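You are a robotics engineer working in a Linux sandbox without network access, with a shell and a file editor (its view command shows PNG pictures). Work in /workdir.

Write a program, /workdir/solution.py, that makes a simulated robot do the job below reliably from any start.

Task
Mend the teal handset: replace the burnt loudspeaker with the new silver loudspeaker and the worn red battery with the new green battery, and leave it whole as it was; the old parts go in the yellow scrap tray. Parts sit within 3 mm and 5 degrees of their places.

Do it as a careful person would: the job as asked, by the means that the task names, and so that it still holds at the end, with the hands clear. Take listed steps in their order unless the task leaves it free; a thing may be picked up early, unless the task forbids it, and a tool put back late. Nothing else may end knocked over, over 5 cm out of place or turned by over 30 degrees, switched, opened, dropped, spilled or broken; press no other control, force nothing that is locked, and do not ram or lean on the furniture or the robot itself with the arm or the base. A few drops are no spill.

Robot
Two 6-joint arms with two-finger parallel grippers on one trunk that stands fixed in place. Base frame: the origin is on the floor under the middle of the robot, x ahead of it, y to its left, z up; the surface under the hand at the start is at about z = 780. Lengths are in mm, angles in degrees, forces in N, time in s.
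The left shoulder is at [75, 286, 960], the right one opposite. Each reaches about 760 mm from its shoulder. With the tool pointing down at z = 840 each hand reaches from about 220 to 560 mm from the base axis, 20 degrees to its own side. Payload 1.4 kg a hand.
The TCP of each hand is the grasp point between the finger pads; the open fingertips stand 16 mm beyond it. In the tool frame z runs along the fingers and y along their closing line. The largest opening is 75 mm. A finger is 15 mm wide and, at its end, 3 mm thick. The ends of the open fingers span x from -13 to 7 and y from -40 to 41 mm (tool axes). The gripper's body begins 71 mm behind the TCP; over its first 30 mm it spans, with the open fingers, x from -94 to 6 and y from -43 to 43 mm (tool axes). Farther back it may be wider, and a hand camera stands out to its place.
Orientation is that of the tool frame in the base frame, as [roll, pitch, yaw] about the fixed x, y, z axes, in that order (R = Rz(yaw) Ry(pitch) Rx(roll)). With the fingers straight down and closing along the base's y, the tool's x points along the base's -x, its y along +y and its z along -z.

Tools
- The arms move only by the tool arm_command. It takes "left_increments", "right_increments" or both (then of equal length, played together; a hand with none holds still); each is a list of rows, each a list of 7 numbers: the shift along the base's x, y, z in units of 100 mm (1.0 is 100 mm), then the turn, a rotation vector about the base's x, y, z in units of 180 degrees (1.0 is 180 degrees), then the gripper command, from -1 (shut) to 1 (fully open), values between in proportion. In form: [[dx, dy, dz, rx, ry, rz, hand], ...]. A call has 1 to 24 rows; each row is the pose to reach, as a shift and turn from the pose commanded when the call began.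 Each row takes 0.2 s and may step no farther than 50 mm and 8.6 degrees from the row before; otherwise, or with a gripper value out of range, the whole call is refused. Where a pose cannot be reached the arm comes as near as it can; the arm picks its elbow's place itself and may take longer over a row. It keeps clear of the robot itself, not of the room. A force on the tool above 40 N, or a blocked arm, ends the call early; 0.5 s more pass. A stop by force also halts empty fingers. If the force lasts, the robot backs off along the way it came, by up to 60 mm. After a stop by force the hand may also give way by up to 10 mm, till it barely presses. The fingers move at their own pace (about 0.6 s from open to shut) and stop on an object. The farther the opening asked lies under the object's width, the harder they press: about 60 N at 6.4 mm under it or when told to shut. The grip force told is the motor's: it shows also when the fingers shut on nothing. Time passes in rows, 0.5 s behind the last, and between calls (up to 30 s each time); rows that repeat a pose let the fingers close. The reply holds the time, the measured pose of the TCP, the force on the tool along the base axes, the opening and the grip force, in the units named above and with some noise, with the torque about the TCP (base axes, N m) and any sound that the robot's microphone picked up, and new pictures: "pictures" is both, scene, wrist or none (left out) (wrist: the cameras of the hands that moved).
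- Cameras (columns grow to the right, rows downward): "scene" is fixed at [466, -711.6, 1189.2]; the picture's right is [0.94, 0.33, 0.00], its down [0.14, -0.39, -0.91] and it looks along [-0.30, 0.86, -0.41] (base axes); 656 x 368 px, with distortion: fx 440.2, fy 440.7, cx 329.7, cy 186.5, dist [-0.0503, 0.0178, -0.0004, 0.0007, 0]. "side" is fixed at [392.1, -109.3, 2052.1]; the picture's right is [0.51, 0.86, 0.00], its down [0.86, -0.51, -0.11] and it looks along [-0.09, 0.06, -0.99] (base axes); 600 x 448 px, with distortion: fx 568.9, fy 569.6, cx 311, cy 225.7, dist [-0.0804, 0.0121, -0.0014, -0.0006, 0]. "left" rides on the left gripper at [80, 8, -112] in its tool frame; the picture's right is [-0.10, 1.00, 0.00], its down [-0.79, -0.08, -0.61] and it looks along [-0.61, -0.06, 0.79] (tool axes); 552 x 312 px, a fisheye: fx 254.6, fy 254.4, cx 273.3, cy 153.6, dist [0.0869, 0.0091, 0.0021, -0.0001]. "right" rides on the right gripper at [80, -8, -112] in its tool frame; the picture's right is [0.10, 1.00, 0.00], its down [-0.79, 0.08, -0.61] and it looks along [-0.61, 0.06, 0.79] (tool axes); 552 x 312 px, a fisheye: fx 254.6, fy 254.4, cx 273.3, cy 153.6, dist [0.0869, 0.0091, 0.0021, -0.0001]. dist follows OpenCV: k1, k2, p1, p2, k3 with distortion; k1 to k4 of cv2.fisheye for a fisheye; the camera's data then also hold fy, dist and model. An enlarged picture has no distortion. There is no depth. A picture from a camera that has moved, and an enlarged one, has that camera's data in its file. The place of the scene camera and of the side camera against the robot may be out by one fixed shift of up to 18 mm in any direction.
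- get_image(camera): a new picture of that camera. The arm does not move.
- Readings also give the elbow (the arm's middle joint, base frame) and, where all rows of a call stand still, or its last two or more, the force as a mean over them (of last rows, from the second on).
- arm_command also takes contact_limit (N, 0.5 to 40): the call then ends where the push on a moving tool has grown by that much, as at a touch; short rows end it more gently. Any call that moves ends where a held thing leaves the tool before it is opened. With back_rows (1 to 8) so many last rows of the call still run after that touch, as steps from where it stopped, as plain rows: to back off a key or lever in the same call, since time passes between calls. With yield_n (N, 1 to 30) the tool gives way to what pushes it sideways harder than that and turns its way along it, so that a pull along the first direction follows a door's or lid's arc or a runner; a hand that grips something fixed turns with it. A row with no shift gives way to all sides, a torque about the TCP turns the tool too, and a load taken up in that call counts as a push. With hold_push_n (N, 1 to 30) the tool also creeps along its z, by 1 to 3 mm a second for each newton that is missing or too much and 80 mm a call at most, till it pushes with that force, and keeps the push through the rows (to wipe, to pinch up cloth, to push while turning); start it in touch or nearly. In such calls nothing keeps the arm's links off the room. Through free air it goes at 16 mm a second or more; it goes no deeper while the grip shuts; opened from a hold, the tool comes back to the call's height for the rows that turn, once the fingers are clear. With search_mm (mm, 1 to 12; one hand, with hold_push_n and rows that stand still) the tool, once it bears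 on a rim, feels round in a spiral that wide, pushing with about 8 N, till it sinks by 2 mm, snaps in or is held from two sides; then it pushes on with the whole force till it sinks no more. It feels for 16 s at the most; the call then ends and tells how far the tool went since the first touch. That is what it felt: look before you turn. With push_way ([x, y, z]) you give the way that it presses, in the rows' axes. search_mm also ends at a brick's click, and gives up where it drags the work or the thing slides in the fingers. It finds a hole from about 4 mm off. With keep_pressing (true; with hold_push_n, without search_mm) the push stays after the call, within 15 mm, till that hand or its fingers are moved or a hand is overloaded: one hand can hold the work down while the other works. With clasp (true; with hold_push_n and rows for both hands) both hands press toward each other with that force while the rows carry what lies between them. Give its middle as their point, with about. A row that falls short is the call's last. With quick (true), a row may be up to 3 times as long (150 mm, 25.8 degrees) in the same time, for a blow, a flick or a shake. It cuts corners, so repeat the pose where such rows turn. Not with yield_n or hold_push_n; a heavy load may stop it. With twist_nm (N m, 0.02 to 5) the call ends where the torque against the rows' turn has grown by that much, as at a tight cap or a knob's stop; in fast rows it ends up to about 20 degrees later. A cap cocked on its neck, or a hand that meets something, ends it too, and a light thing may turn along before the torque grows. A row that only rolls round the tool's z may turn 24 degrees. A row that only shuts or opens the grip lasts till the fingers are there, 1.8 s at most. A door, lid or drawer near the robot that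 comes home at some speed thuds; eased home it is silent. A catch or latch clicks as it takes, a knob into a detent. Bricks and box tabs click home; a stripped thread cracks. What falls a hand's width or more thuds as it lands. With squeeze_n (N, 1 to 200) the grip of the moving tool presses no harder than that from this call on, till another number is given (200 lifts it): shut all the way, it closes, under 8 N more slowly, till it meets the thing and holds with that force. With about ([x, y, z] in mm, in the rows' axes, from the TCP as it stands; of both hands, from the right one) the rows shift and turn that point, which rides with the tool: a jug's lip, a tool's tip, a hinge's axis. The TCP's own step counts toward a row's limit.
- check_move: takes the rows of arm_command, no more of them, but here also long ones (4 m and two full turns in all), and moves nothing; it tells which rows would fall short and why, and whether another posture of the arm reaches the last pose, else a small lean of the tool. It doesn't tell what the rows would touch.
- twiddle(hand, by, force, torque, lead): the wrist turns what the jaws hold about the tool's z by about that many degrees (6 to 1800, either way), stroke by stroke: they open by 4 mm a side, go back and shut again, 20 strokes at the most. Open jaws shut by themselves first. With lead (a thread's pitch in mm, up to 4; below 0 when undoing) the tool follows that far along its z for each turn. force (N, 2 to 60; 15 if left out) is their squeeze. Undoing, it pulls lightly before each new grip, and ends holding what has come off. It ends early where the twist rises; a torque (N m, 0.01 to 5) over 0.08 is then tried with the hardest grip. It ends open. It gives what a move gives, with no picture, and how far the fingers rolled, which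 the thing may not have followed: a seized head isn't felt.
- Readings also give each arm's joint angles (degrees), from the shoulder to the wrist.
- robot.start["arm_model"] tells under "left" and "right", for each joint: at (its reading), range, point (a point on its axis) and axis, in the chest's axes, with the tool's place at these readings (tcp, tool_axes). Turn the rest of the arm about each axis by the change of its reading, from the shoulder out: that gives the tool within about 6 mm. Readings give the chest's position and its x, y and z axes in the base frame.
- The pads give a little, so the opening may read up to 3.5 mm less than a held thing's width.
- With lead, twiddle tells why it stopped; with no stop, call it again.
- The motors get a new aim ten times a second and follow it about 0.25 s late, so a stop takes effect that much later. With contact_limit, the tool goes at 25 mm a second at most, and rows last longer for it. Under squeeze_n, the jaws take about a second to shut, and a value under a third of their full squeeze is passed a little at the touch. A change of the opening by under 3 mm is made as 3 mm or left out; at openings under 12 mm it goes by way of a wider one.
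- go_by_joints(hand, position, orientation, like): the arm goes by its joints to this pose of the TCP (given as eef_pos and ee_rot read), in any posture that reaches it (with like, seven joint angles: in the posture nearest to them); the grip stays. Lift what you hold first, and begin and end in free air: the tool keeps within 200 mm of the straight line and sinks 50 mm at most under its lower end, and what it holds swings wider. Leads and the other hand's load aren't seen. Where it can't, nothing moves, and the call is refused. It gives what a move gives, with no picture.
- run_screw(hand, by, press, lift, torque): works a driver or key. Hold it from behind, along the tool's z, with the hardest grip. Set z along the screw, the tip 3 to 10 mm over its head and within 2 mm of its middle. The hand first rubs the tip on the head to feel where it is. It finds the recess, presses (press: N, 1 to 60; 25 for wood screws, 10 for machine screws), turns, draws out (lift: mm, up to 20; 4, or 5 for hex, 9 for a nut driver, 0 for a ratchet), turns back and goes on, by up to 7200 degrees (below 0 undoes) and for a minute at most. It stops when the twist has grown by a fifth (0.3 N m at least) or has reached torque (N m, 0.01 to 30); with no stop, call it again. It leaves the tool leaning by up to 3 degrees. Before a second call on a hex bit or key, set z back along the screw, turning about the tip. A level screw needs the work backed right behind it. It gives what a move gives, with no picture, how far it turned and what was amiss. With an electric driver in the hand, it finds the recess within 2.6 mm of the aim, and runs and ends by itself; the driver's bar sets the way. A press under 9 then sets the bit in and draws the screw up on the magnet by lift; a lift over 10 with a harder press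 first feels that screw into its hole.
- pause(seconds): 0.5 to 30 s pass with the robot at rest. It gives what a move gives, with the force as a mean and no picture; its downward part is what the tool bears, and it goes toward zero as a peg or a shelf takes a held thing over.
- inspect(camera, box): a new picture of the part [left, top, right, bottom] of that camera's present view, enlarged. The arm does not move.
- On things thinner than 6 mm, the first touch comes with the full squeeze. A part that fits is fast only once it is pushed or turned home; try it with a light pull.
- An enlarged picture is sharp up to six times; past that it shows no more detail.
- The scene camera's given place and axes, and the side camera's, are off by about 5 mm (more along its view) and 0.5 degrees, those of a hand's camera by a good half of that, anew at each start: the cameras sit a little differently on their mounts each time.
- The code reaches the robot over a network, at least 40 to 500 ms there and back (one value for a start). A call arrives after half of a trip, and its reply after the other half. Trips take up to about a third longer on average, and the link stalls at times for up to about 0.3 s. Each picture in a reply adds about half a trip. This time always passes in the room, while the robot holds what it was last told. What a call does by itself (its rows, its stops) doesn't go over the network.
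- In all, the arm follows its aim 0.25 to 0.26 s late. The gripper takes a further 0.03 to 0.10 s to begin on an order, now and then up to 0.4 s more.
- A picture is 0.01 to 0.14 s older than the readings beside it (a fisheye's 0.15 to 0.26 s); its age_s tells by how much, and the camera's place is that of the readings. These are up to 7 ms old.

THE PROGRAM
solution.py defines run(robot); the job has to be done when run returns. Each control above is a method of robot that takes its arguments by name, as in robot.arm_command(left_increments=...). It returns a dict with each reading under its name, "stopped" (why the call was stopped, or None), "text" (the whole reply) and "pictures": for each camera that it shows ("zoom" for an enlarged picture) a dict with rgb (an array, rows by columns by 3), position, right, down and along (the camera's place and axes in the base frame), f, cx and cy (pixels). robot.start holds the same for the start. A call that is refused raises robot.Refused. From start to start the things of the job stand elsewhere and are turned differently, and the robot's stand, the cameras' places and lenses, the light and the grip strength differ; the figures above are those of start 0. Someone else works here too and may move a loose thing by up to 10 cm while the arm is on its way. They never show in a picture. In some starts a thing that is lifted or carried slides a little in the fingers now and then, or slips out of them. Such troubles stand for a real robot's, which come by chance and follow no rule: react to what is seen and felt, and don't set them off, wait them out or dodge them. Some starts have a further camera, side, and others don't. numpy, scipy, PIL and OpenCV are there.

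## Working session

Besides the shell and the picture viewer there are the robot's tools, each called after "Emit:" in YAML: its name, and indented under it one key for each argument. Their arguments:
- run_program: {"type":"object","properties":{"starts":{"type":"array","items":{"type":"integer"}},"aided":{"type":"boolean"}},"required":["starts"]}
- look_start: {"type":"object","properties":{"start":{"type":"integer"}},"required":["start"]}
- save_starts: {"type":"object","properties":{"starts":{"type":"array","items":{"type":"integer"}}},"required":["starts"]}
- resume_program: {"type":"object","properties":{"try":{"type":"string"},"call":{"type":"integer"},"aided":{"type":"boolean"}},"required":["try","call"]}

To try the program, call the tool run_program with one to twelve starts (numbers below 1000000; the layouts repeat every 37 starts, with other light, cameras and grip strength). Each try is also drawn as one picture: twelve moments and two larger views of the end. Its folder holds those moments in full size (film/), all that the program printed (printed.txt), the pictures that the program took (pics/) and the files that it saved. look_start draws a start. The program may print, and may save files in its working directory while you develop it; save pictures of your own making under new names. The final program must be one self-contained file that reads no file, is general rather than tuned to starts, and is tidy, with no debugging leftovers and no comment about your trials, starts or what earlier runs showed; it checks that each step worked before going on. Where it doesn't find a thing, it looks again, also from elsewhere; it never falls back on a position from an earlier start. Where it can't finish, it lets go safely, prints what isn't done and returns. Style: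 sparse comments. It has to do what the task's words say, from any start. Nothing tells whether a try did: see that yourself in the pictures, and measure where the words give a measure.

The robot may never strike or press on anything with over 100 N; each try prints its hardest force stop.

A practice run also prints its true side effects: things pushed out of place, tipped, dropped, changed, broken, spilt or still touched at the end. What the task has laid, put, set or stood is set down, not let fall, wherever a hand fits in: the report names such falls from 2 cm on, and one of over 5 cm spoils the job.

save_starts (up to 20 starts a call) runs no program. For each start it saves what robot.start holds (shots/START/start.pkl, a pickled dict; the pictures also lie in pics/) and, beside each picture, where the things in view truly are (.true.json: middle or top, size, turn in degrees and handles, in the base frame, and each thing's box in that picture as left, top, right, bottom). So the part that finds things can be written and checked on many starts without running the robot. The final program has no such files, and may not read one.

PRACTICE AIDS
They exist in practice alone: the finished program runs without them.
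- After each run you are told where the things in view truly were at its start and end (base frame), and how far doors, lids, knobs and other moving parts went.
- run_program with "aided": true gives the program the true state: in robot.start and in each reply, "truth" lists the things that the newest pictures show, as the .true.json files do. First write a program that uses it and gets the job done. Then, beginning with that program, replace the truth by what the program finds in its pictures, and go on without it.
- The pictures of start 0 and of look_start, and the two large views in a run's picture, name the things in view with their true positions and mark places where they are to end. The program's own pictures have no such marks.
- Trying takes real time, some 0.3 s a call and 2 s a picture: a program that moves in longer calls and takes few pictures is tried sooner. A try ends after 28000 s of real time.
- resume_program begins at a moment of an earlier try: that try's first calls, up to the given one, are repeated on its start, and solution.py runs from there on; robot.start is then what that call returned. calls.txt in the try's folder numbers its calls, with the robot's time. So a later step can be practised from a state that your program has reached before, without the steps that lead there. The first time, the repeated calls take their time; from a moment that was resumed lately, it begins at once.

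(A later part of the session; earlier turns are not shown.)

```bash
cd /workdir && ls && ls dev runs && cat dev/lib0.py && cat dev/vis0.py
```

```text
camtool.py
dev
mont.py
ov.py
pics
runs
shots
solution.py
start0
dev:
align.py
ba.py
e1.py
e2.py
e3.py
e4.py
e5.py
e6.py
k2.py
kin.py
lib0.py
meas.py
orth.py
t1.py
t2.py
t3.py
vis0.py

runs:
002_start0
003_start0
004_start0
005_start0
007_start0
008_start0
009_start0
010_start0
011_start0
012_start0
013_start0
014_start0
015_start0
016_start0
017_start0
import numpy as np, cv2, pickle
from scipy.spatial.transform import Rotation as Ro
np.set_printoptions(precision=2, suppress=True, linewidth=160)
DOWN = np.diag([-1.0, 1.0, -1.0])
def rot(v): return Ro.from_rotvec(np.radians(v)).as_matrix()
def rotvec(R): return np.degrees(Ro.from_matrix(R).as_rotvec())
def fish(pic, P):
    C = np.array([pic['right'], pic['down'], pic['along']])
    X = (np.atleast_2d(P) - pic['position']) @ C.T
    r = np.hypot(X[:, 0], X[:, 1]); th = np.arctan2(r, X[:, 2]); k = pic['dist']
    d = th * (1 + k[0]*th**2 + k[1]*th**4 + k[2]*th**6 + k[3]*th**8) / np.maximum(r, 1e-9)
    return np.c_[pic['cx'] + pic['f']*d*X[:, 0], pic['cy'] + pic['fy']*d*X[:, 1]]
LAST={}
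class Arm:
    def __init__(s, robot, side):
        s.robot, s.side = robot, side
        s.take(robot.start); s.g = s.opening/37.5-1
        if s.g>0.97: s.g=1
    def take(s, r):
        s.p = np.array(r[s.side + '_eef_pos']); s.R = Ro.from_euler('xyz', r[s.side + '_ee_rot'], degrees=True).as_matrix()
        s.f = np.array(r[s.side + '_wrist_force']); s.opening = r[s.side + '_opening']; s.r = r; LAST.update(r)
        return r
    def shift(s, d, w=(0, 0, 0), g=None, step=35, hold=0, **kw):
        d, w = np.array(d, float), np.array(w, float)
        if g is not None: s.g = g
        n = max(1, int(np.ceil(max(np.linalg.norm(d)/step, np.linalg.norm(w)/7))))
        n=min(n,24-hold)
        rows = [[*(d*(i+1)/n/100), *(w*(i+1)/n/180), s.g] for i in range(n)]
        rows += [rows[-1]]*hold
        return s.take(s.robot.arm_command(**{s.side + '_increments': [[float(x) for x in r] for r in rows]}, **kw))
    def go(s, p, R=None, n=2, **kw):
        R = s.R if R is None else R
        for i in range(n):
            d = np.array(p) - s.p; w = rotvec(R @ s.R.T)
            if i and np.linalg.norm(d) < .4 and np.linalg.norm(w) < .2: break
            r = s.shift(d, w, **kw)
        return r
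    def say(s, tag=''):
        r=s.r; print(tag, 't',r['t'], s.p, rotvec(s.R@DOWN.T), 'F', s.f, 'op', s.opening, r[s.side+'_finger_force'], r['stopped'])
        for l in r['text'].split('\n'):
            if not l.startswith(('left_','right_','chest','t:')) and 'joints allow' not in l: print('   >',l)
SHOTS=[]
def zoom(robot, cam, box, tag=''):
    r = robot.inspect(camera=cam, box=[float(b) for b in box])
    p=dict(r['pictures']['zoom']); p['tag']=tag; p['cam']=cam
    for h in ('left','right'):
        for k in ('_eef_pos','_ee_rot','_joint angles','_opening'): p[h+k]=LAST.get(h+k)
    SHOTS.append(p)
    return p
def dump():
    pickle.dump(SHOTS,open('shots.pkl','wb'))
def pin(pic,P):
    C = np.array([pic['right'], pic['down'], pic['along']])
    X = (np.atleast_2d(P) - pic['position']) @ C.T
    return np.c_[pic['cx'] + pic['f']*X[:, 0]/X[:,2], pic['cy'] + pic['f']*X[:, 1]/X[:,2]]
def szoom(robot,P,w=110,cam='scene'):
    u,v=pin(robot.start['pictures'][cam],P)[0]
    return zoom(robot,cam,[u-w/2,v-w*.28,u+w/2,v+w*.28],'s')
def holdR(az,lean,s):
    a,l=np.radians([az,lean]); z=np.array([np.sin(l)*np.cos(a),np.sin(l)*np.sin(a),-np.cos(l)])
    x=s*np.array([-np.sin(a),np.cos(a),0]); return np.c_[x,np.cross(z,x),z]
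def szoom(robot,P,w=110,cam='scene'):
    u,v=pin({"position": np.array([466.0, -711.6, 1189.2]), "right": [0.9429, 0.333, 0.0], "down": [0.1366, -0.3867, -0.912], "along": [-0.3037, 0.86, -0.4101], "f": 440.2, "cx": 329.7, "cy": 186.5},P)[0]
    return zoom(robot,cam,[u-w/2,v-w*.28,u+w/2,v+w*.28],'s')
def tgo(A,p,R,**kw):
    T=inv(A.E)@TT(R,p); return A.go(T[:3,3],T[:3,:3],**kw)
def look(robot,A,H=(360,0),model=None,box=(120,0,430,215),**kw):
    p=zoom(robot,A.side,box,'v'); A.E,fr,n=err_of(p,H,getattr(A,'E',np.eye(4)),model,**kw); p['E']=A.E
    print('look',A.side,'rot',rotvec(A.E[:3,:3]),'err',app(A.E,A.p)-A.p,'true',app(A.E,A.p),rotvec(A.E[:3,:3]@A.R@DOWN.T),round(fr,2),n)
    return p
def dump():
    pickle.dump([{k:v for k,v in p.items() if k[0]!='_'} for p in SHOTS],open('shots.pkl','wb'))
import numpy as np, cv2
from scipy.spatial.transform import Rotation as Ro
from scipy.ndimage import gaussian_filter1d
def TT(R=np.eye(3),p=(0,0,0)):
    T=np.eye(4); T[:3,:3]=R; T[:3,3]=p; return T
inv=np.linalg.inv
def app(T,P): return np.asarray(P,float)@T[:3,:3].T+T[:3,3]
def campose(p):
    u,_,v=np.linalg.svd(np.array([p['right'],p['down'],p['along']],float).T); return TT(u@v,p['position'])
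def rrect(a,b,r,c=(0,0),step=2.0,counts=None):
    P,N=[],[]
    for k,(sx,sy) in enumerate(((1,1),(-1,1),(-1,-1),(1,-1))):
        n=np.array([np.cos(k*np.pi/2),np.sin(k*np.pi/2)]); t=np.array([-n[1],n[0]])
        h,l=(a/2,b/2-r) if k%2==0 else (b/2,a/2-r)
        m=int(2*l/step) if counts is None else counts[k%2]
        for s in (np.arange(m)+.5)/max(m,1)*2*l-l: P.append(n*h+t*s); N.append(n)
        m=int(r*np.pi/2/step+.5) if counts is None else counts[2]
        for s in (np.arange(m)+.5)/max(m,1):
            d=np.array([np.cos((k+s)*np.pi/2),np.sin((k+s)*np.pi/2)]); P.append([sx*(a/2-r),sy*(b/2-r)]+r*d); N.append(d)
    return np.array(P)+c,np.array(N)
def px(p,X): return X[:,:2]/X[:,2:]*p['f']+[p['cx'],p['cy']]
def chan(p,name):
    k='_'+name
    if k not in p:
        a=cv2.GaussianBlur(p['rgb'].astype(np.float32),(0,0),.7); R,G,B=a[...,0],a[...,1],a[...,2]
        p[k]={'teal':lambda:((G+B)/2-R)/100,'steel':lambda:(B-R)/(B+R+20)*5,'light':lambda:(R+G+B)/300,'green':lambda:(G-(R+B)/2)/80,'red':lambda:(R-(G+B)/2)/100,'gold':lambda:((R+G)/2-B)/100}[name]()
    return p[k]
def search(p,T,P,N,ch,sign,rad):
    u=px(p,app(T,P)); t=px(p,app(T,P+np.cross([0,0,.1],N)))-u; n=np.c_[t[:,1],-t[:,0]]; n/=np.linalg.norm(n,axis=1)[:,None]
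    n*=np.sign(((px(p,app(T,P+.1*N))-u)*n).sum(1))[:,None]
    s=np.arange(-rad-2,rad+2.01,.5); g=(u[:,None]+n[:,None]*s[None,:,None]).astype(np.float32)
    t=np.c_[-n[:,1],n[:,0]].astype(np.float32)[:,None]
    pr=sum(cv2.remap(chan(p,ch),(g+k*t)[...,0],(g+k*t)[...,1],cv2.INTER_LINEAR,borderMode=cv2.BORDER_REPLICATE) for k in (-1.5,0,1.5))/3
    d=-sign*gaussian_filter1d(pr,1.5,axis=1,order=1)*2; d[:,:4]=0; d[:,-4:]=0
    k=d.argmax(1).clip(1,len(s)-2); i=np.arange(len(k)); a,b,c=d[i,k-1],d[i,k],d[i,k+1]
    off=s[k]+.25*(a-c)/np.minimum(a-2*b+c,-1e-6); ok=(b>.04)&(u>2).all(1)&(u<np.array(p['rgb'].shape[1::-1])-3).all(1)&(abs(off)<rad)
    return u+n*off[:,None],n,ok
def edge(outline,z,ch,sign=1,foot=None,weight=1.,where=None,under=None):
    """foot: height of the edge seen where the wall faces the camera; 'no' leaves those out"""
    P,N=outline
    if where is not None: k=where(P[:,0],P[:,1]); P,N=P[k],N[k]
    return dict(P=P,N=N,z=z,ch=ch,sign=sign,foot=z if foot is None else foot,weight=weight,under=under)
def prism(a,b,r,z0,z1,c=(0,0)):
    P=rrect(a,b,r,c,3)[0]; return np.r_[np.c_[P,0*P[:,0]+z0],np.c_[P,0*P[:,0]+z1]]
def hull_mask(p,clouds,grow=3):
    m=np.zeros(p['rgb'].shape[:2],np.uint8)
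    for X in clouds:
        X=X[X[:,2]>5]
        if len(X)>2:
            h=cv2.convexHull(px(p,X).clip(-2e4,2e4).astype(np.int32)); cv2.fillConvexPoly(m,h,1); cv2.polylines(m,[h],True,1,2*grow)
    return m
def fingers(opening):
    out=[]
    for s in (1,-1):
        y=opening/2
        out.append(np.array([[x,s*(y+t),z] for x,z,w in ((8,17,4),(-8,17,4),(8,-8,8),(-42,-8,8)) for t in (-1.5,w)]))
        out.append(np.array([[x,s*(y+t),z] for x,z,w in ((8,-8,8),(-42,-8,8),(8,-45,30),(-95,-45,30)) for t in (-1.5,w)]))
    out.append(np.array([[x,y,z] for x in (8,-95) for y in (-60,60) for z in (-45,-70)]))
    return out
def fit(p,model,T,radii=(12,6,3,2),block=(),stiff=(2.,.05),log=None):
    T0=T.copy()
    for rad in radii:
        eye=inv(T)[:3,3]; rows=[]
        for e in model:
            face=((eye[:2]-e['P'])*e['N']).sum(1)>0
            z=np.where(face,*[np.nan if v=='no' else v for v in (e['foot'],e['z'])]); k=~np.isnan(z)
            P=np.c_[e['P'],z][k]; N=np.c_[e['N'],0*face][k]
            if not len(P): continue
            m=hull_mask(p,list(block)+([app(T,c) for c in e['under']] if e['under'] else []))
            u=px(p,app(T,P)); h,w=m.shape
            seen=(u>3).all(1)&(u<[w-4,h-4]).all(1)&(app(T,P)[:,2]>10); seen[seen]=m[u[seen,1].astype(int),u[seen,0].astype(int)]==0
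            if not seen.any(): continue
            q,n,ok=search(p,T,P[seen],N[seen],e['ch'],e['sign'],rad)
            rows.append((P[seen],q,n,ok*e['weight']))
        P,q,n,w0=[np.concatenate(a) for a in zip(*rows)]
        for it in range(8):
            X=app(T,P); r=((px(p,X)-q)*n).sum(1)
            J=np.c_[n/X[:,2:],-(n*X[:,:2]).sum(1)/X[:,2]**2]*p['f']; c0=X.mean(0)
            J=np.c_[np.cross(X-c0,J),J]; w=w0/(1+(r/max(.8,rad/(1.5+.5*it)))**2)**2
            L=np.r_[[(57.3*stiff[0])**2]*3,[stiff[1]**2]*3]; d0=np.r_[Ro.from_matrix(T[:3,:3]@T0[:3,:3].T).as_rotvec(),c0-app(T0,P).mean(0)]
            dx=-np.linalg.solve(J.T@(J*w[:,None])+np.diag(L),J.T@(w*r)+L*d0)
            Q=Ro.from_rotvec(dx[:3]).as_matrix(); T=TT(Q,c0-Q@c0+dx[3:])@T
    good=(w0>0)&(abs(r)<1.2)
    if log is not None: log.update(q=q,u=px(p,app(T,P)),good=good,r=r)
    return T,good.mean(),good.sum()
SHUT=[prism(55,126.4,7,792,813)]
def holder(under): return [edge(rrect(33.4,152.6,.3,step=1),798.7,'light',foot='no',where=lambda x,y:abs(y)>65,under=under),
     edge(rrect(33.4,152.6,.3,step=1),'no','light',foot=797.8,where=lambda x,y:(abs(y)>65)&(abs(x)>5),under=under,weight=.3),
     edge(rrect(92,176.2,6.5,step=3),791.2,'steel',foot='no',weight=.3,under=under,where=lambda x,y:(y>0)|(abs(x)>9)),
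     edge(rrect(90.8,175.6,6,step=3),790.6,'light',weight=.1,under=under,where=lambda x,y:(y>0)|(abs(x)>9))][:3]
CLOSED=holder(SHUT)+[edge(rrect(55,126.3,7),812.5,'teal',foot='no'),edge(rrect(53.8,126,7),'no','teal',foot=792.8,where=lambda x,y:abs(x)>19,weight=.5)]
def toolpose(p,side): return TT(Ro.from_euler('xyz',p[side+'_ee_rot'],degrees=True).as_matrix(),p[side+'_eef_pos'])
def err_of(p,H,E=np.eye(4),model=None,log=None,radii=(30,20,12,6,3,2)):
    side=p['cam']; O=TT(np.eye(3),[H[0],H[1],0]); C=campose(p); tool=toolpose(p,side)
    blk=[app(inv(C)@tool,f) for f in fingers(p[side+'_opening'])]
    T,frac,n=fit(p,model or CLOSED,inv(E@C)@O,radii,blk,stiff=(.5,.05),log=log)
    E=O@inv(T)@inv(C)
    return E,frac,n
def coarse(p,H,E):
    m=(chan(p,'teal')>.3).astype(np.uint8); m=cv2.morphologyEx(m,cv2.MORPH_CLOSE,np.ones((9,9)))
    c=max(cv2.findContours(m,cv2.RETR_EXTERNAL,cv2.CHAIN_APPROX_NONE)[0],key=cv2.contourArea); u=cv2.convexHull(c)[:,0].astype(float)
    C=E@campose(p); d=np.c_[(u-[p['cx'],p['cy']])/p['f'],np.ones(len(u))]@C[:3,:3].T
    P=C[:3,3]+d*((812-C[2,3])/d[:,2])[:,None]
    (x,y),(w,h),a=cv2.minAreaRect(P[:,:2].astype(np.float32)); k=np.sqrt(55.5*127.5/(w*h))
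    c=C[:3,3]+(np.array([x,y,812])-C[:3,3])*k
    return TT(p=np.array([H[0],H[1],812])-c)@E
```

```bash
cd /workdir && cat dev/e6.py && cat dev/kin.py && cat dev/ba.py && cat dev/meas.py && cat dev/orth.py && cat mont.py
```

```text
def run(robot):
    L,A=Arm(robot,'left'),Arm(robot,'right'); L.g=-1
    def s(t): L.say(t); print('    ',L.r['left_wrist_torque'],L.r['right_wrist_force']); return 'pop' in L.r['text']
    for i in range(18):
        L.shift([0,0,1],hold=2); 
        if s('up'): break
import pickle, numpy as np
from scipy.spatial.transform import Rotation as Ro
from scipy.optimize import least_squares
np.set_printoptions(precision=1, suppress=True, linewidth=170)
d=pickle.load(open('/workdir/shots/0/start.pkl','rb'))
DOWN=np.diag([-1.,1,-1])
J=[0,1,3,4,5,6]
def fk(side,q):
    m=d['arm_model'][side]; p=np.array(m['tcp']); R=np.array(m['tool_axes']).T
    for k,j in reversed(list(enumerate(J))):
        a=np.array(m['axis'][j]); Q=Ro.from_rotvec(a/np.linalg.norm(a)*np.radians(q[k]-m['at'][j])).as_matrix()
        p=Q@(p-m['point'][j])+m['point'][j]; R=Q@R
    return p+[0,0,960],R
def ik(side,p,R,q0=None):
    m=d['arm_model'][side]; rg=np.array(m['range'])[J]
    def f(q):
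        a,b=fk(side,q); return np.r_[a-p,3*np.degrees(Ro.from_matrix(b@R.T).as_rotvec())]
    s=least_squares(f,q0 if q0 is not None else [30,45,60,70,90,0],bounds=(rg[:,0],rg[:,1]))
    return s.x,np.linalg.norm(s.fun)
def pose(yaw,lean=0): return Ro.from_euler('z',yaw,degrees=True).as_matrix()@DOWN@Ro.from_euler('y',lean,degrees=True).as_matrix()
if __name__=='__main__':
    for side,yaw in (('right',90),('left',-90)):
        for z in (820,850,880):
            print(side,z)
            for y in (100,50,0,-50):
                print('  y',y,end=': ')
                for x in (360,410,460,510):
                    q,e=ik(side,np.array([x,y,z]),pose(yaw)); print('%d: e%.0f q2=%.0f q4=%.0f q6=%.0f'%(x,e,q[2],q[3],q[5]),end=' | ')
                print()
import pickle, numpy as np, cv2, sys
from scipy.spatial.transform import Rotation as Ro
from scipy.optimize import least_squares
from scipy.sparse import lil_matrix
np.set_printoptions(precision=2, suppress=True, linewidth=170)
def Kof(p): return np.array([[p['f'],0,p['cx']],[0,p['f'],p['cy']],[0,0,1.]])
def Cof(p):
    C=np.array([p['right'],p['down'],p['along']],float); u,_,v=np.linalg.svd(C); return u@v
def homo(K,C,pos,z,x0,y0,s):
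    # ortho pixel (u,v) -> world x = x0 + v*s (down), y = y0 + u*s (right)
    A=np.array([[0,s,x0],[s,0,y0],[0,0,z]],float)-np.outer(pos,[0,0,1])
    return K@C@A
def ortho(p,C,pos,z,x0,y0,s,size):
    H=homo(Kof(p),C,pos,z,x0,y0,s)
    return cv2.warpPerspective(p['rgb'],H,size,flags=cv2.INTER_CUBIC|cv2.WARP_INVERSE_MAP),H
def proj(K,C,pos,P):
    X=(P-pos)@C.T@K.T; return X[:,:2]/X[:,2:]
def solve(S,poses,centre,z=795,half=170,s=0.35,gate=40):
    sift=cv2.SIFT_create(4000,contrastThreshold=0.01)
    F=[]
    n=int(2*half/s)
    for p,(C,pos) in zip(S,poses):
        im,H=ortho(p,C,pos,z,centre[0]-half,centre[1]-half,s,(n,n))
        m=np.full(p['rgb'].shape[:2],255,np.uint8)
        m=cv2.erode(cv2.warpPerspective(m,H,(n,n),flags=cv2.WARP_INVERSE_MAP),np.ones((15,15)))
        k,d=sift.detectAndCompute(cv2.cvtColor(im,cv2.COLOR_RGB2GRAY),m)
        o=np.array([q.pt for q in k]); u=cv2.perspectiveTransform(o[None].astype(float),H)[0]
        F.append((o,u,d))
    par={}
    def find(a):
        while par.setdefault(a,a)!=a: a=par[a]
        return a
    bf=cv2.BFMatcher()
    for i in range(len(S)):
        for j in range(i):
            mm=[a for a,b in bf.knnMatch(F[i][2],F[j][2],k=2) if a.distance<.72*b.distance and np.linalg.norm(F[i][0][a.queryIdx]-F[j][0][a.trainIdx])*s<gate]
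            if len(mm)<15: continue
            a=np.array([F[i][1][m.queryIdx] for m in mm]); b=np.array([F[j][1][m.trainIdx] for m in mm])
            a=(a-[S[i]['cx'],S[i]['cy']])/S[i]['f']; b=(b-[S[j]['cx'],S[j]['cy']])/S[j]['f']
            E,inl=cv2.findEssentialMat(a,b,np.eye(3),cv2.RANSAC,.999,1.2/S[i]['f'])
            for m,ok in zip(mm,inl.ravel()):
                if ok: par[find((i,m.queryIdx))]=find((j,m.trainIdx))
    tr={}
    for a in list(par): tr.setdefault(find(a),[]).append(a)
    tr=[t for t in tr.values() if len(t)>=3 and len({a[0] for a in t})==len(t)]
    ci=np.array([a[0] for t in tr for a in t]); pi=np.array([k for k,t in enumerate(tr) for a in t]); uv=np.array([F[a[0]][1][a[1]] for t in tr for a in t])
    P=np.array([[centre[0]-half+F[t[0][0]][0][t[0][1]][1]*s,centre[1]-half+F[t[0][0]][0][t[0][1]][0]*s,z] for t in tr])
    Cs=np.array([c for c,_ in poses]); ps=np.array([q for _,q in poses]); f=np.array([p['f'] for p in S]); c=np.array([[p['cx'],p['cy']] for p in S])
    N=len(S)
    # LM with Schur complement
    p0=ps.copy(); C0=Cs.copy()
    for it in range(60):
        D=P[pi]-ps[ci]; X=np.einsum('nij,nj->ni',Cs[ci],D)
        r=X[:,:2]/X[:,2:]*f[ci,None]+c[ci]-uv
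        e=np.linalg.norm(r,axis=1); sc=max(0.5,20*0.8**it); w=1/(1+(e/sc)**2)/0.4**2
        J=np.zeros((len(r),2,3)); J[:,0,0]=J[:,1,1]=1; J[:,:,2]=-X[:,:2]/X[:,2:]; J*= (f[ci]/X[:,2])[:,None,None]
        JP=J@Cs[ci]
        Sk=np.zeros((len(r),3,3)); Sk[:,0,1]=-D[:,2];Sk[:,0,2]=D[:,1];Sk[:,1,0]=D[:,2];Sk[:,1,2]=-D[:,0];Sk[:,2,0]=-D[:,1];Sk[:,2,1]=D[:,0]
        JC=np.concatenate([JP@Sk,-JP],2)
        U=np.zeros((N,6,6)); V=np.zeros((len(P),3,3)); gc=np.zeros((N,6)); gp=np.zeros((len(P),3)); W=np.zeros((len(P),N,6,3))
        np.add.at(U,ci,w[:,None,None]*JC.transpose(0,2,1)@JC); np.add.at(V,pi,w[:,None,None]*JP.transpose(0,2,1)@JP)
        np.add.at(gc,ci,w[:,None]*np.einsum('nij,ni->nj',JC,r)); np.add.at(gp,pi,w[:,None]*np.einsum('nij,ni->nj',JP,r))
        W[pi,ci]=w[:,None,None]*JC.transpose(0,2,1)@JP
        V+=np.eye(3)*1e-2
        for k in range(N):
            U[k]+=np.diag([100.]*3+[.01]*3); gc[k]+=np.r_[100*Ro.from_matrix(Cs[k].T@C0[k]).as_rotvec(),.01*(ps[k]-p0[k])]
        W=W.reshape(len(P),6*N,3); Vi=np.linalg.inv(V); WV=W@Vi
        A=np.zeros((6*N,6*N))
        for k in range(N): A[6*k:6*k+6,6*k:6*k+6]=U[k]
        A-=np.einsum('pij,pkj->ik',WV,W,optimize=True); g=gc.ravel()-np.einsum('pij,pj->i',WV,gp)
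        dc=-np.linalg.solve(A,g); dp=-np.einsum('pij,pj->pi',Vi,gp+np.einsum('pij,i->pj',W,dc))
        dc=dc.reshape(N,6); P+=dp; ps=ps+dc[:,3:]; Cs=Cs@Ro.from_rotvec(dc[:,:3]).as_matrix().transpose(0,2,1)
    print('tracks',len(P),'median err',np.median(e),'per cam',np.bincount(ci[e<1],minlength=N))
    good=np.array([e[pi==k].max()<1.2 for k in range(len(P))])
    return list(zip(Cs,ps)),P[good]
def planefit(P,z0,tol=8):
    m=abs(P[:,2]-z0)<tol
    rng=np.random.default_rng(0); best=None
    Q=P[m]
    for _ in range(500):
        a=Q[rng.choice(len(Q),3,replace=False)]; n=np.cross(a[1]-a[0],a[2]-a[0]); n/=np.linalg.norm(n)+1e-9
        i=abs((P-a[0])@n)<.4
        if best is None or i.sum()>best.sum(): best=i
    for _ in range(3):
        c=P[best].mean(0); n=np.linalg.svd(P[best]-c,full_matrices=False)[2][2]; n*=np.sign(n[2]); best=abs((P-c)@n)<.5
    return c,n,best
def apply(poses,P,R,s,c0,c1):
    return [(C@R.T,(R@(p-c0))*s+c1) for C,p in poses],(P-c0)@R.T*s+c1
def level(poses,P):
    c,n,b=planefit(P,780,20)
    v=np.cross(n,[0,0,1.]); R=Ro.from_rotvec(v).as_matrix()
    print('table',c,n,b.sum())
    return apply(poses,P,R,1,c,np.array([c[0],c[1],780]))
if __name__=='__main__':
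    S=pickle.load(open(sys.argv[1]+'/shots.pkl','rb'))
    poses=[(Cof(p),np.array(p['position'])) for p in S]
    poses,P=solve(S,poses,(360,0))
    poses,P=level(poses,P)
    poses,P=solve(S,poses,(360,0),gate=25)
    poses,P=level(poses,P)
    h,b=np.histogram(P[:,2],np.arange(775,820,.5)); print([(float(x),int(y)) for x,y in zip(b,h) if y>2])
    pickle.dump((poses,P),open(sys.argv[1]+'/ba.pkl','wb'))
    ims=[ortho(S[i],*poses[i],813,260,-110,.25,(880,800))[0] for i in (0,6)]
    cv2.imwrite('pics/m1.png',np.hstack(ims)[...,::-1])
import sys,pickle; sys.path.insert(0,'/workdir/dev')
from vis0 import *
from scipy.optimize import least_squares
np.set_printoptions(precision=2, suppress=True, linewidth=170)
def measure(views,x0,ch,sign=1,free='111111',foot=None,sel=None,mode='top',rad=4,step=1.5,name=''):
    """x = a,b,r,cx,cy,z,(foot). views: (pic, T cam<-obj). mode: top (all top edge), sil (silhouette), away (top edges facing away), toward"""
    x=np.array(list(x0)+[foot if foot is not None else 0],float); free=np.array([c=='1' for c in (free+'0')[:7]])
    a,b,r=x[:3]; counts=(int((b-2*r)/step),int((a-2*r)/step),int(r*np.pi/2/step+.5))
    def pts(x,face):
        P,N=rrect(x[0],x[1],x[2],x[3:5],counts=counts)
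        return np.c_[P,np.where(face&(mode=='sil'),x[6],x[5])],np.c_[N,0*N[:,0]]
    for rr in (rad,2,1.5):
        obs=[]
        for p,T in views:
            P,N=rrect(x[0],x[1],x[2],x[3:5],counts=counts); face=((inv(T)[:2,3]-P)*N).sum(1)>0
            P,N=pts(x,face); q,n,ok=search(p,T,P,N,ch,sign,rr)
            if mode=='away': ok&=~face
            if mode=='toward': ok&=face
            if sel: ok&=sel(P,N)
            obs.append((face,q,n,ok))
        def res(y):
            z=x.copy(); z[free]=y
            return np.concatenate([((px(p,app(T,pts(z,f)[0]))-q)*n).sum(1)[ok] for (p,T),(f,q,n,ok) in zip(views,obs)])
        s=least_squares(res,x[free],loss='cauchy',f_scale=.3,x_scale=1.0); x[free]=s.x
    print(name,ch,mode,x,'n',len(s.fun),'med',round(np.median(abs(s.fun)),2))
    return x
def load(run,c=(360,0)):
    S=pickle.load(open(run+'/shots.pkl','rb')); poses,P=pickle.load(open(run+'/al.pkl','rb'))
    return [(p,inv(TT(C.T,pos))@TT(p=(c[0],c[1],0))) for p,(C,pos) in zip(S,poses)]
if __name__=='__main__':
    V=load('runs/005_start0')
    measure(V,[55,127,8,0,0,813],'teal',mode='away',name='cover')
    measure(V,[54,126,8,0,0,792],'teal',mode='toward',name='foot',sel=lambda P,N:abs(P[:,0])>19)
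    measure(V,[90,160,6,0,0,792],'steel',mode='away',name='plate')
    measure(V,[90,160,6,0,0,780],'steel',mode='toward',name='platefoot')
    measure(V,[90,160,6,0,0,792],'light',mode='away',name='plate',sign=-1)
    measure(V,[90,160,6,0,0,792],'light',mode='toward',name='plate',sign=1)
    for s in (1,-1):
        measure(V,[32,12,.3,0,69*s,799],'light',mode='away',name='jaw',free='110111',rad=8,sel=lambda P,N:N[:,1]*s>-.5)
    measure(V,[100,130,10,-5,190,800],'gold',mode='away',name='tray',rad=8)
    measure(V,[44,70,1,115,0,782],'green',mode='away',name='board',free='110111')
import sys; sys.path.insert(0,'/workdir/dev')
from meas import *
def orth(p,T,z,xr,yr,s=.15,grid=10):
    """rows = x, cols = y"""
    A=np.array([[0,s,xr[0]],[s,0,yr[0]],[0,0,z],[0,0,1]],float); K=np.array([[p['f'],0,p['cx']],[0,p['f'],p['cy']],[0,0,1]])
    im=cv2.warpPerspective(p['rgb'],K@T[:3]@A,(int((yr[1]-yr[0])/s),int((xr[1]-xr[0])/s)),flags=cv2.INTER_CUBIC|cv2.WARP_INVERSE_MAP)[...,::-1].copy()
    if grid:
        for x in np.arange(np.ceil(xr[0]/grid)*grid,xr[1],grid):
            v=int(round((x-xr[0])/s)); cv2.putText(im,str(int(x)),(2,v+4),0,.4,(0,255,255),1)
            for y in np.arange(np.ceil(yr[0]/grid)*grid,yr[1],grid):
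                u=int(round((y-yr[0])/s)); cv2.drawMarker(im,(u,v),(0,0,255),0,5,1); cv2.putText(im,str(int(y)),(u-8,12),0,.4,(0,255,255),1)
    return im
if __name__=='__main__':
    V=load('runs/005_start0')
    cv2.imwrite('pics/m1.png',np.vstack([orth(*V[1],792,(-55,55),(-100,95),.16),orth(*V[1],799,(-25,25),(-100,95),.16)]))
#!/usr/bin/env python3
# usage: mont.py out cols cellw file...
import sys, cv2, numpy as np, os
out,cols,w=sys.argv[1],int(sys.argv[2]),int(sys.argv[3])
ims=[]
for f in sys.argv[4:]:
    a=cv2.imread(f)
    if a is None: print('missing',f); continue
    s=w/a.shape[1]
    a=cv2.resize(a,(w,int(round(a.shape[0]*s))),interpolation=cv2.INTER_AREA if s<1 else cv2.INTER_CUBIC)
    cv2.putText(a,os.path.basename(f)[:-4],(3,14),0,0.45,(0,255,255),1)
    ims.append(a)
rows=[]
for i in range(0,len(ims),cols):
    r=ims[i:i+cols]; h=max(a.shape[0] for a in r)
    r=[np.pad(a,((0,h-a.shape[0]),(0,0),(0,0))) for a in r]+[np.zeros((h,w,3),np.uint8)]*(cols-len(r))
    rows.append(np.hstack(r))
cv2.imwrite(out,np.vstack(rows))
```

```bash
cd /workdir && cat runs/013_start0/calls.txt | tail -30 && ls runs/013_start0 runs/013_start0/pics runs/017_start0 && cat dev/e4.py dev/e5.py; cat camtool.py | head -60; cat shots/0/pics/000_scene.true.json | head -c 5000
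```

```text
13 16.5 s inspect
14 17.4 s arm_command
15 17.5 s inspect
16 19.0 s arm_command
17 20.0 s arm_command
18 23.1 s arm_command
19 24.9 s arm_command
20 25.0 s inspect
21 25.9 s arm_command
22 26.0 s inspect
23 29.0 s arm_command
24 29.1 s inspect
25 29.3 s inspect
26 30.2 s arm_command
27 30.3 s inspect
28 32.0 s arm_command
29 33.2 s arm_command
30 34.4 s arm_command
31 35.7 s arm_command
32 37.0 s arm_command
33 38.2 s arm_command
34 39.4 s arm_command
35 40.6 s arm_command
36 41.9 s arm_command
37 43.1 s arm_command
38 44.3 s arm_command
39 45.6 s arm_command
40 46.8 s arm_command
41 46.9 s inspect
42 47.1 s inspect
runs/013_start0:
calls.txt
film
film.png
pics
printed.txt
shots.pkl
solution.py

runs/013_start0/pics:
026_zoom.json
026_zoom.png
028_zoom.json
028_zoom.png
031_zoom.json
031_zoom.png
032_zoom.json
032_zoom.png
034_zoom.json
034_zoom.png
051_zoom.json
051_zoom.png
052_zoom.json
052_zoom.png

runs/017_start0:
calls.txt
film
film.png
printed.txt
solution.py
def first(robot,A):
    p=zoom(robot,A.side,(120,0,430,215),'v'); A.E=coarse(p,(360,0),np.eye(4)); A.E,fr,n=err_of(p,(360,0),A.E); print('first',fr,n)
def run(robot):
    L,A=Arm(robot,'left'),Arm(robot,'right')
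    L.go([260,300,990],n=1)
    A.go([360,-20,890],rot([0,0,90])@DOWN,n=1); first(robot,A); look(robot,A)
    A.go([300,-250,950],DOWN,n=1)
    R=rot([0,0,-90])@DOWN
    L.go([360,20,890],R,n=1); L.say(); first(robot,L)
    tgo(L,[360,0,850],R,n=1); look(robot,L)
    Rh=holdR(10,50,-1); tip=np.array([325,0,792.])
    tgo(A,tip-16*Rh[:,2]+[-20,-80,70],Rh,n=1,g=-1); A.say('pre')
    tgo(A,tip-16*Rh[:,2]+[-15,0,25],Rh,n=1); A.say('pre2')
    look(robot,A,radii=(20,12,6,3,2))
    szoom(robot,[330,0,860],260)
    tgo(A,tip-16*Rh[:,2]+[0,0,10],Rh,n=1); A.say('pre3')
    look(robot,A)
    tgo(L,[360,0,822],R,n=1,step=8); L.say('down'); look(robot,L)
    szoom(robot,[330,0,860],260)
    dump()
def run(robot):
    L,A=Arm(robot,'left'),Arm(robot,'right')
    L.E=TT(rot([-1.82,-1.67,-.47])); L.E[:3,3]=L.p+[-3,-12.76,-4.64]-L.E[:3,:3]@L.p
    A.E=TT(rot([1,-1.5,.3])); A.E[:3,3]=np.array([330,0,810])+[-1,3.5,-1]-A.E[:3,:3]@[330,0,810]
    tip=np.array([324,0,792.]); Rh=holdR(20,45,-1); t=tip-16*Rh[:,2]
    A.go([310,-240,900],n=1); A.go([320,-200,870],Rh,n=1); tgo(A,t+[-10,-10,30],Rh,n=1); A.say('pre')
    look(robot,A); tgo(A,t+[0,0,8],Rh,n=1); look(robot,A)
    A.shift([0,0,0],hold=10,hold_push_n=25,push_way=[0,0,-1],keep_pressing=True); A.say('press')
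    szoom(robot,[340,0,830],160); look(robot,A)
    tgo(L,[360,0,822.5],rot([0,0,-90])@DOWN,n=1); look(robot,L)
    L.shift([0,0,0],g=-1,hold=3); L.say('shut')
    for i in range(12):
        L.shift([0,0,3],step=1); L.say('up'); print('     ',L.r['right_eef_pos'],L.r['right_wrist_force'],L.r['left_wrist_torque'])
    szoom(robot,[360,0,810]); look(robot,A)
    dump()
import pickle, numpy as np
from scipy.spatial.transform import Rotation as Ro
np.set_printoptions(precision=3,suppress=True,linewidth=160)
for s in range(8):
    d=pickle.load(open(f'shots/{s}/start.pkl','rb'))
    for h in ('left','right'):
        R=Ro.from_euler('xyz',d[h+'_ee_rot'],degrees=True).as_matrix(); p=np.array(d[h+'_eef_pos'])
        c=d['pictures'][h]
        print(s,h,R.T@(c['position']-p),R.T@c['right'],R.T@c['along'],c['f'],c['cx'],c['cy'],c['dist'])
{"time_s": 0.0, "things": [{"name": "silver loudspeaker", "centre": [360.0, -188.0, 797.0], "size": [20.0, 20.0, 6.0], "yaw": -60.0, "tilt": 0, "foot_top_z": [794.0, 800.0], "box": [379, 273, 393, 285]}, {"name": "green battery", "centre": [389.0, -238.0, 797.0], "size": [61.0, 42.0, 6.0], "yaw": -60.0, "tilt": 0, "foot_top_z": [794.0, 800.0], "box": [378, 287, 424, 324]}, {"name": "teal handset", "centre": [360.0, 0.0, 797.0], "size": [126.0, 54.0, 9.0], "yaw": -90.0, "tilt": 0, "foot_top_z": [792.0, 801.0], "box": [387, 207, 428, 242]}, {"name": "inner frame", "centre": [360.0, 0.0, 805.0], "size": [126.0, 54.0, 12.0], "yaw": -90.0, "tilt": 0, "foot_top_z": [799.0, 811.0], "box": [387, 210, 428, 237]}, {"name": "teal cover", "centre": [360.0, 0.0, 809.0], "size": [127.0, 55.0, 9.0], "yaw": -90.0, "tilt": 0, "foot_top_z": [804.0, 813.0], "box": [387, 197, 429, 236]}, {"name": "yellow scrap tray", "top": [355.0, 190.0, 784.0], "size": [124.0,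 94.0], "yaw": -90.0}, {"name": "steel phone holder", "centre": [360.0, 0.0, 789.0], "size": [175.0, 90.0, 19.0], "yaw": -90.0, "tilt": 0, "foot_top_z": [780.0, 799.0], "box": [372, 200, 439, 257]}, {"name": "spares block", "centre": [373.0, -222.0, 787.0], "size": [119.0, 83.0, 14.0], "yaw": -60.0, "tilt": 0, "foot_top_z": [780.0, 794.0], "box": [351, 273, 435, 339]}, {"name": "yellow scrap tray", "centre": [355.0, 190.0, 790.0], "size": [130.0, 100.0, 20.0], "yaw": -90.0, "tilt": 0, "foot_top_z": [780.0, 800.0], "box": [393, 167, 447, 202]}, {"name": "speaker board", "centre": [475.0, 0.0, 781.0], "size": [70.0, 44.0, 2.0], "yaw": -90.0, "tilt": 0, "foot_top_z": [780.0, 782.0], "box": [459, 227, 487, 251]}, {"name": "soldering iron", "centre": [515.0, 126.0, 811.0], "size": [18.0, 18.0, 190.0], "yaw": 0.0, "tilt": 90, "foot_top_z": [799.0, 823.0], "box": [494, 177, 505, 219]}, {"name": "iron rest", "centre": [515.0, 135.0, 800.0], "size": [128.0, 54.0, 40.0], "yaw": -90.0, "tilt": 0, "foot_top_z": [780.0, 820.0], "box": [481, 181, 513, 226]}, {"name": "brass wool", "centre": [625.0, 100.0, 794.0], "corners": [[646.0, 92.0, 796.0], [628.0, 122.0, 797.0], [604.0, 108.0, 796.0], [622.0, 78.0, 797.0]], "top_z": 804.0, "box": [549, 210, 574, 218]}, {"name": "brass wool pot", "centre": [625.0, 100.0, 795.0], "size": [56.0, 53.0, 30.0], "yaw": -90.0, "tilt": 0, "foot_top_z": [780.0, 810.0], "box": [544, 205, 579, 232]}, {"name": "yellow cloth", "centre": [661.0, -234.0, 783.0], "corners": [[737.0, -304.0, 784.0], [724.0, -161.0, 783.0], [580.0, -162.0, 787.0], [590.0, -309.0, 783.0]], "top_z": 787.0, "own_corners": [[580.0, -162.0, 787.0], [590.0, -309.0, 783.0], [737.0, -304.0, 784.0], [724.0, -161.0, 783.0]], "lies_open": 1.0, "box": [546, 303, 663, 377]}, {"name": "spare battery",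 "centre": [672.0, -75.0, 782.0], "size": [71.0, 48.0, 5.0], "yaw": 94.0, "tilt": 0, "foot_top_z": [780.0, 785.0], "box": [584, 266, 634, 303]}]}
```

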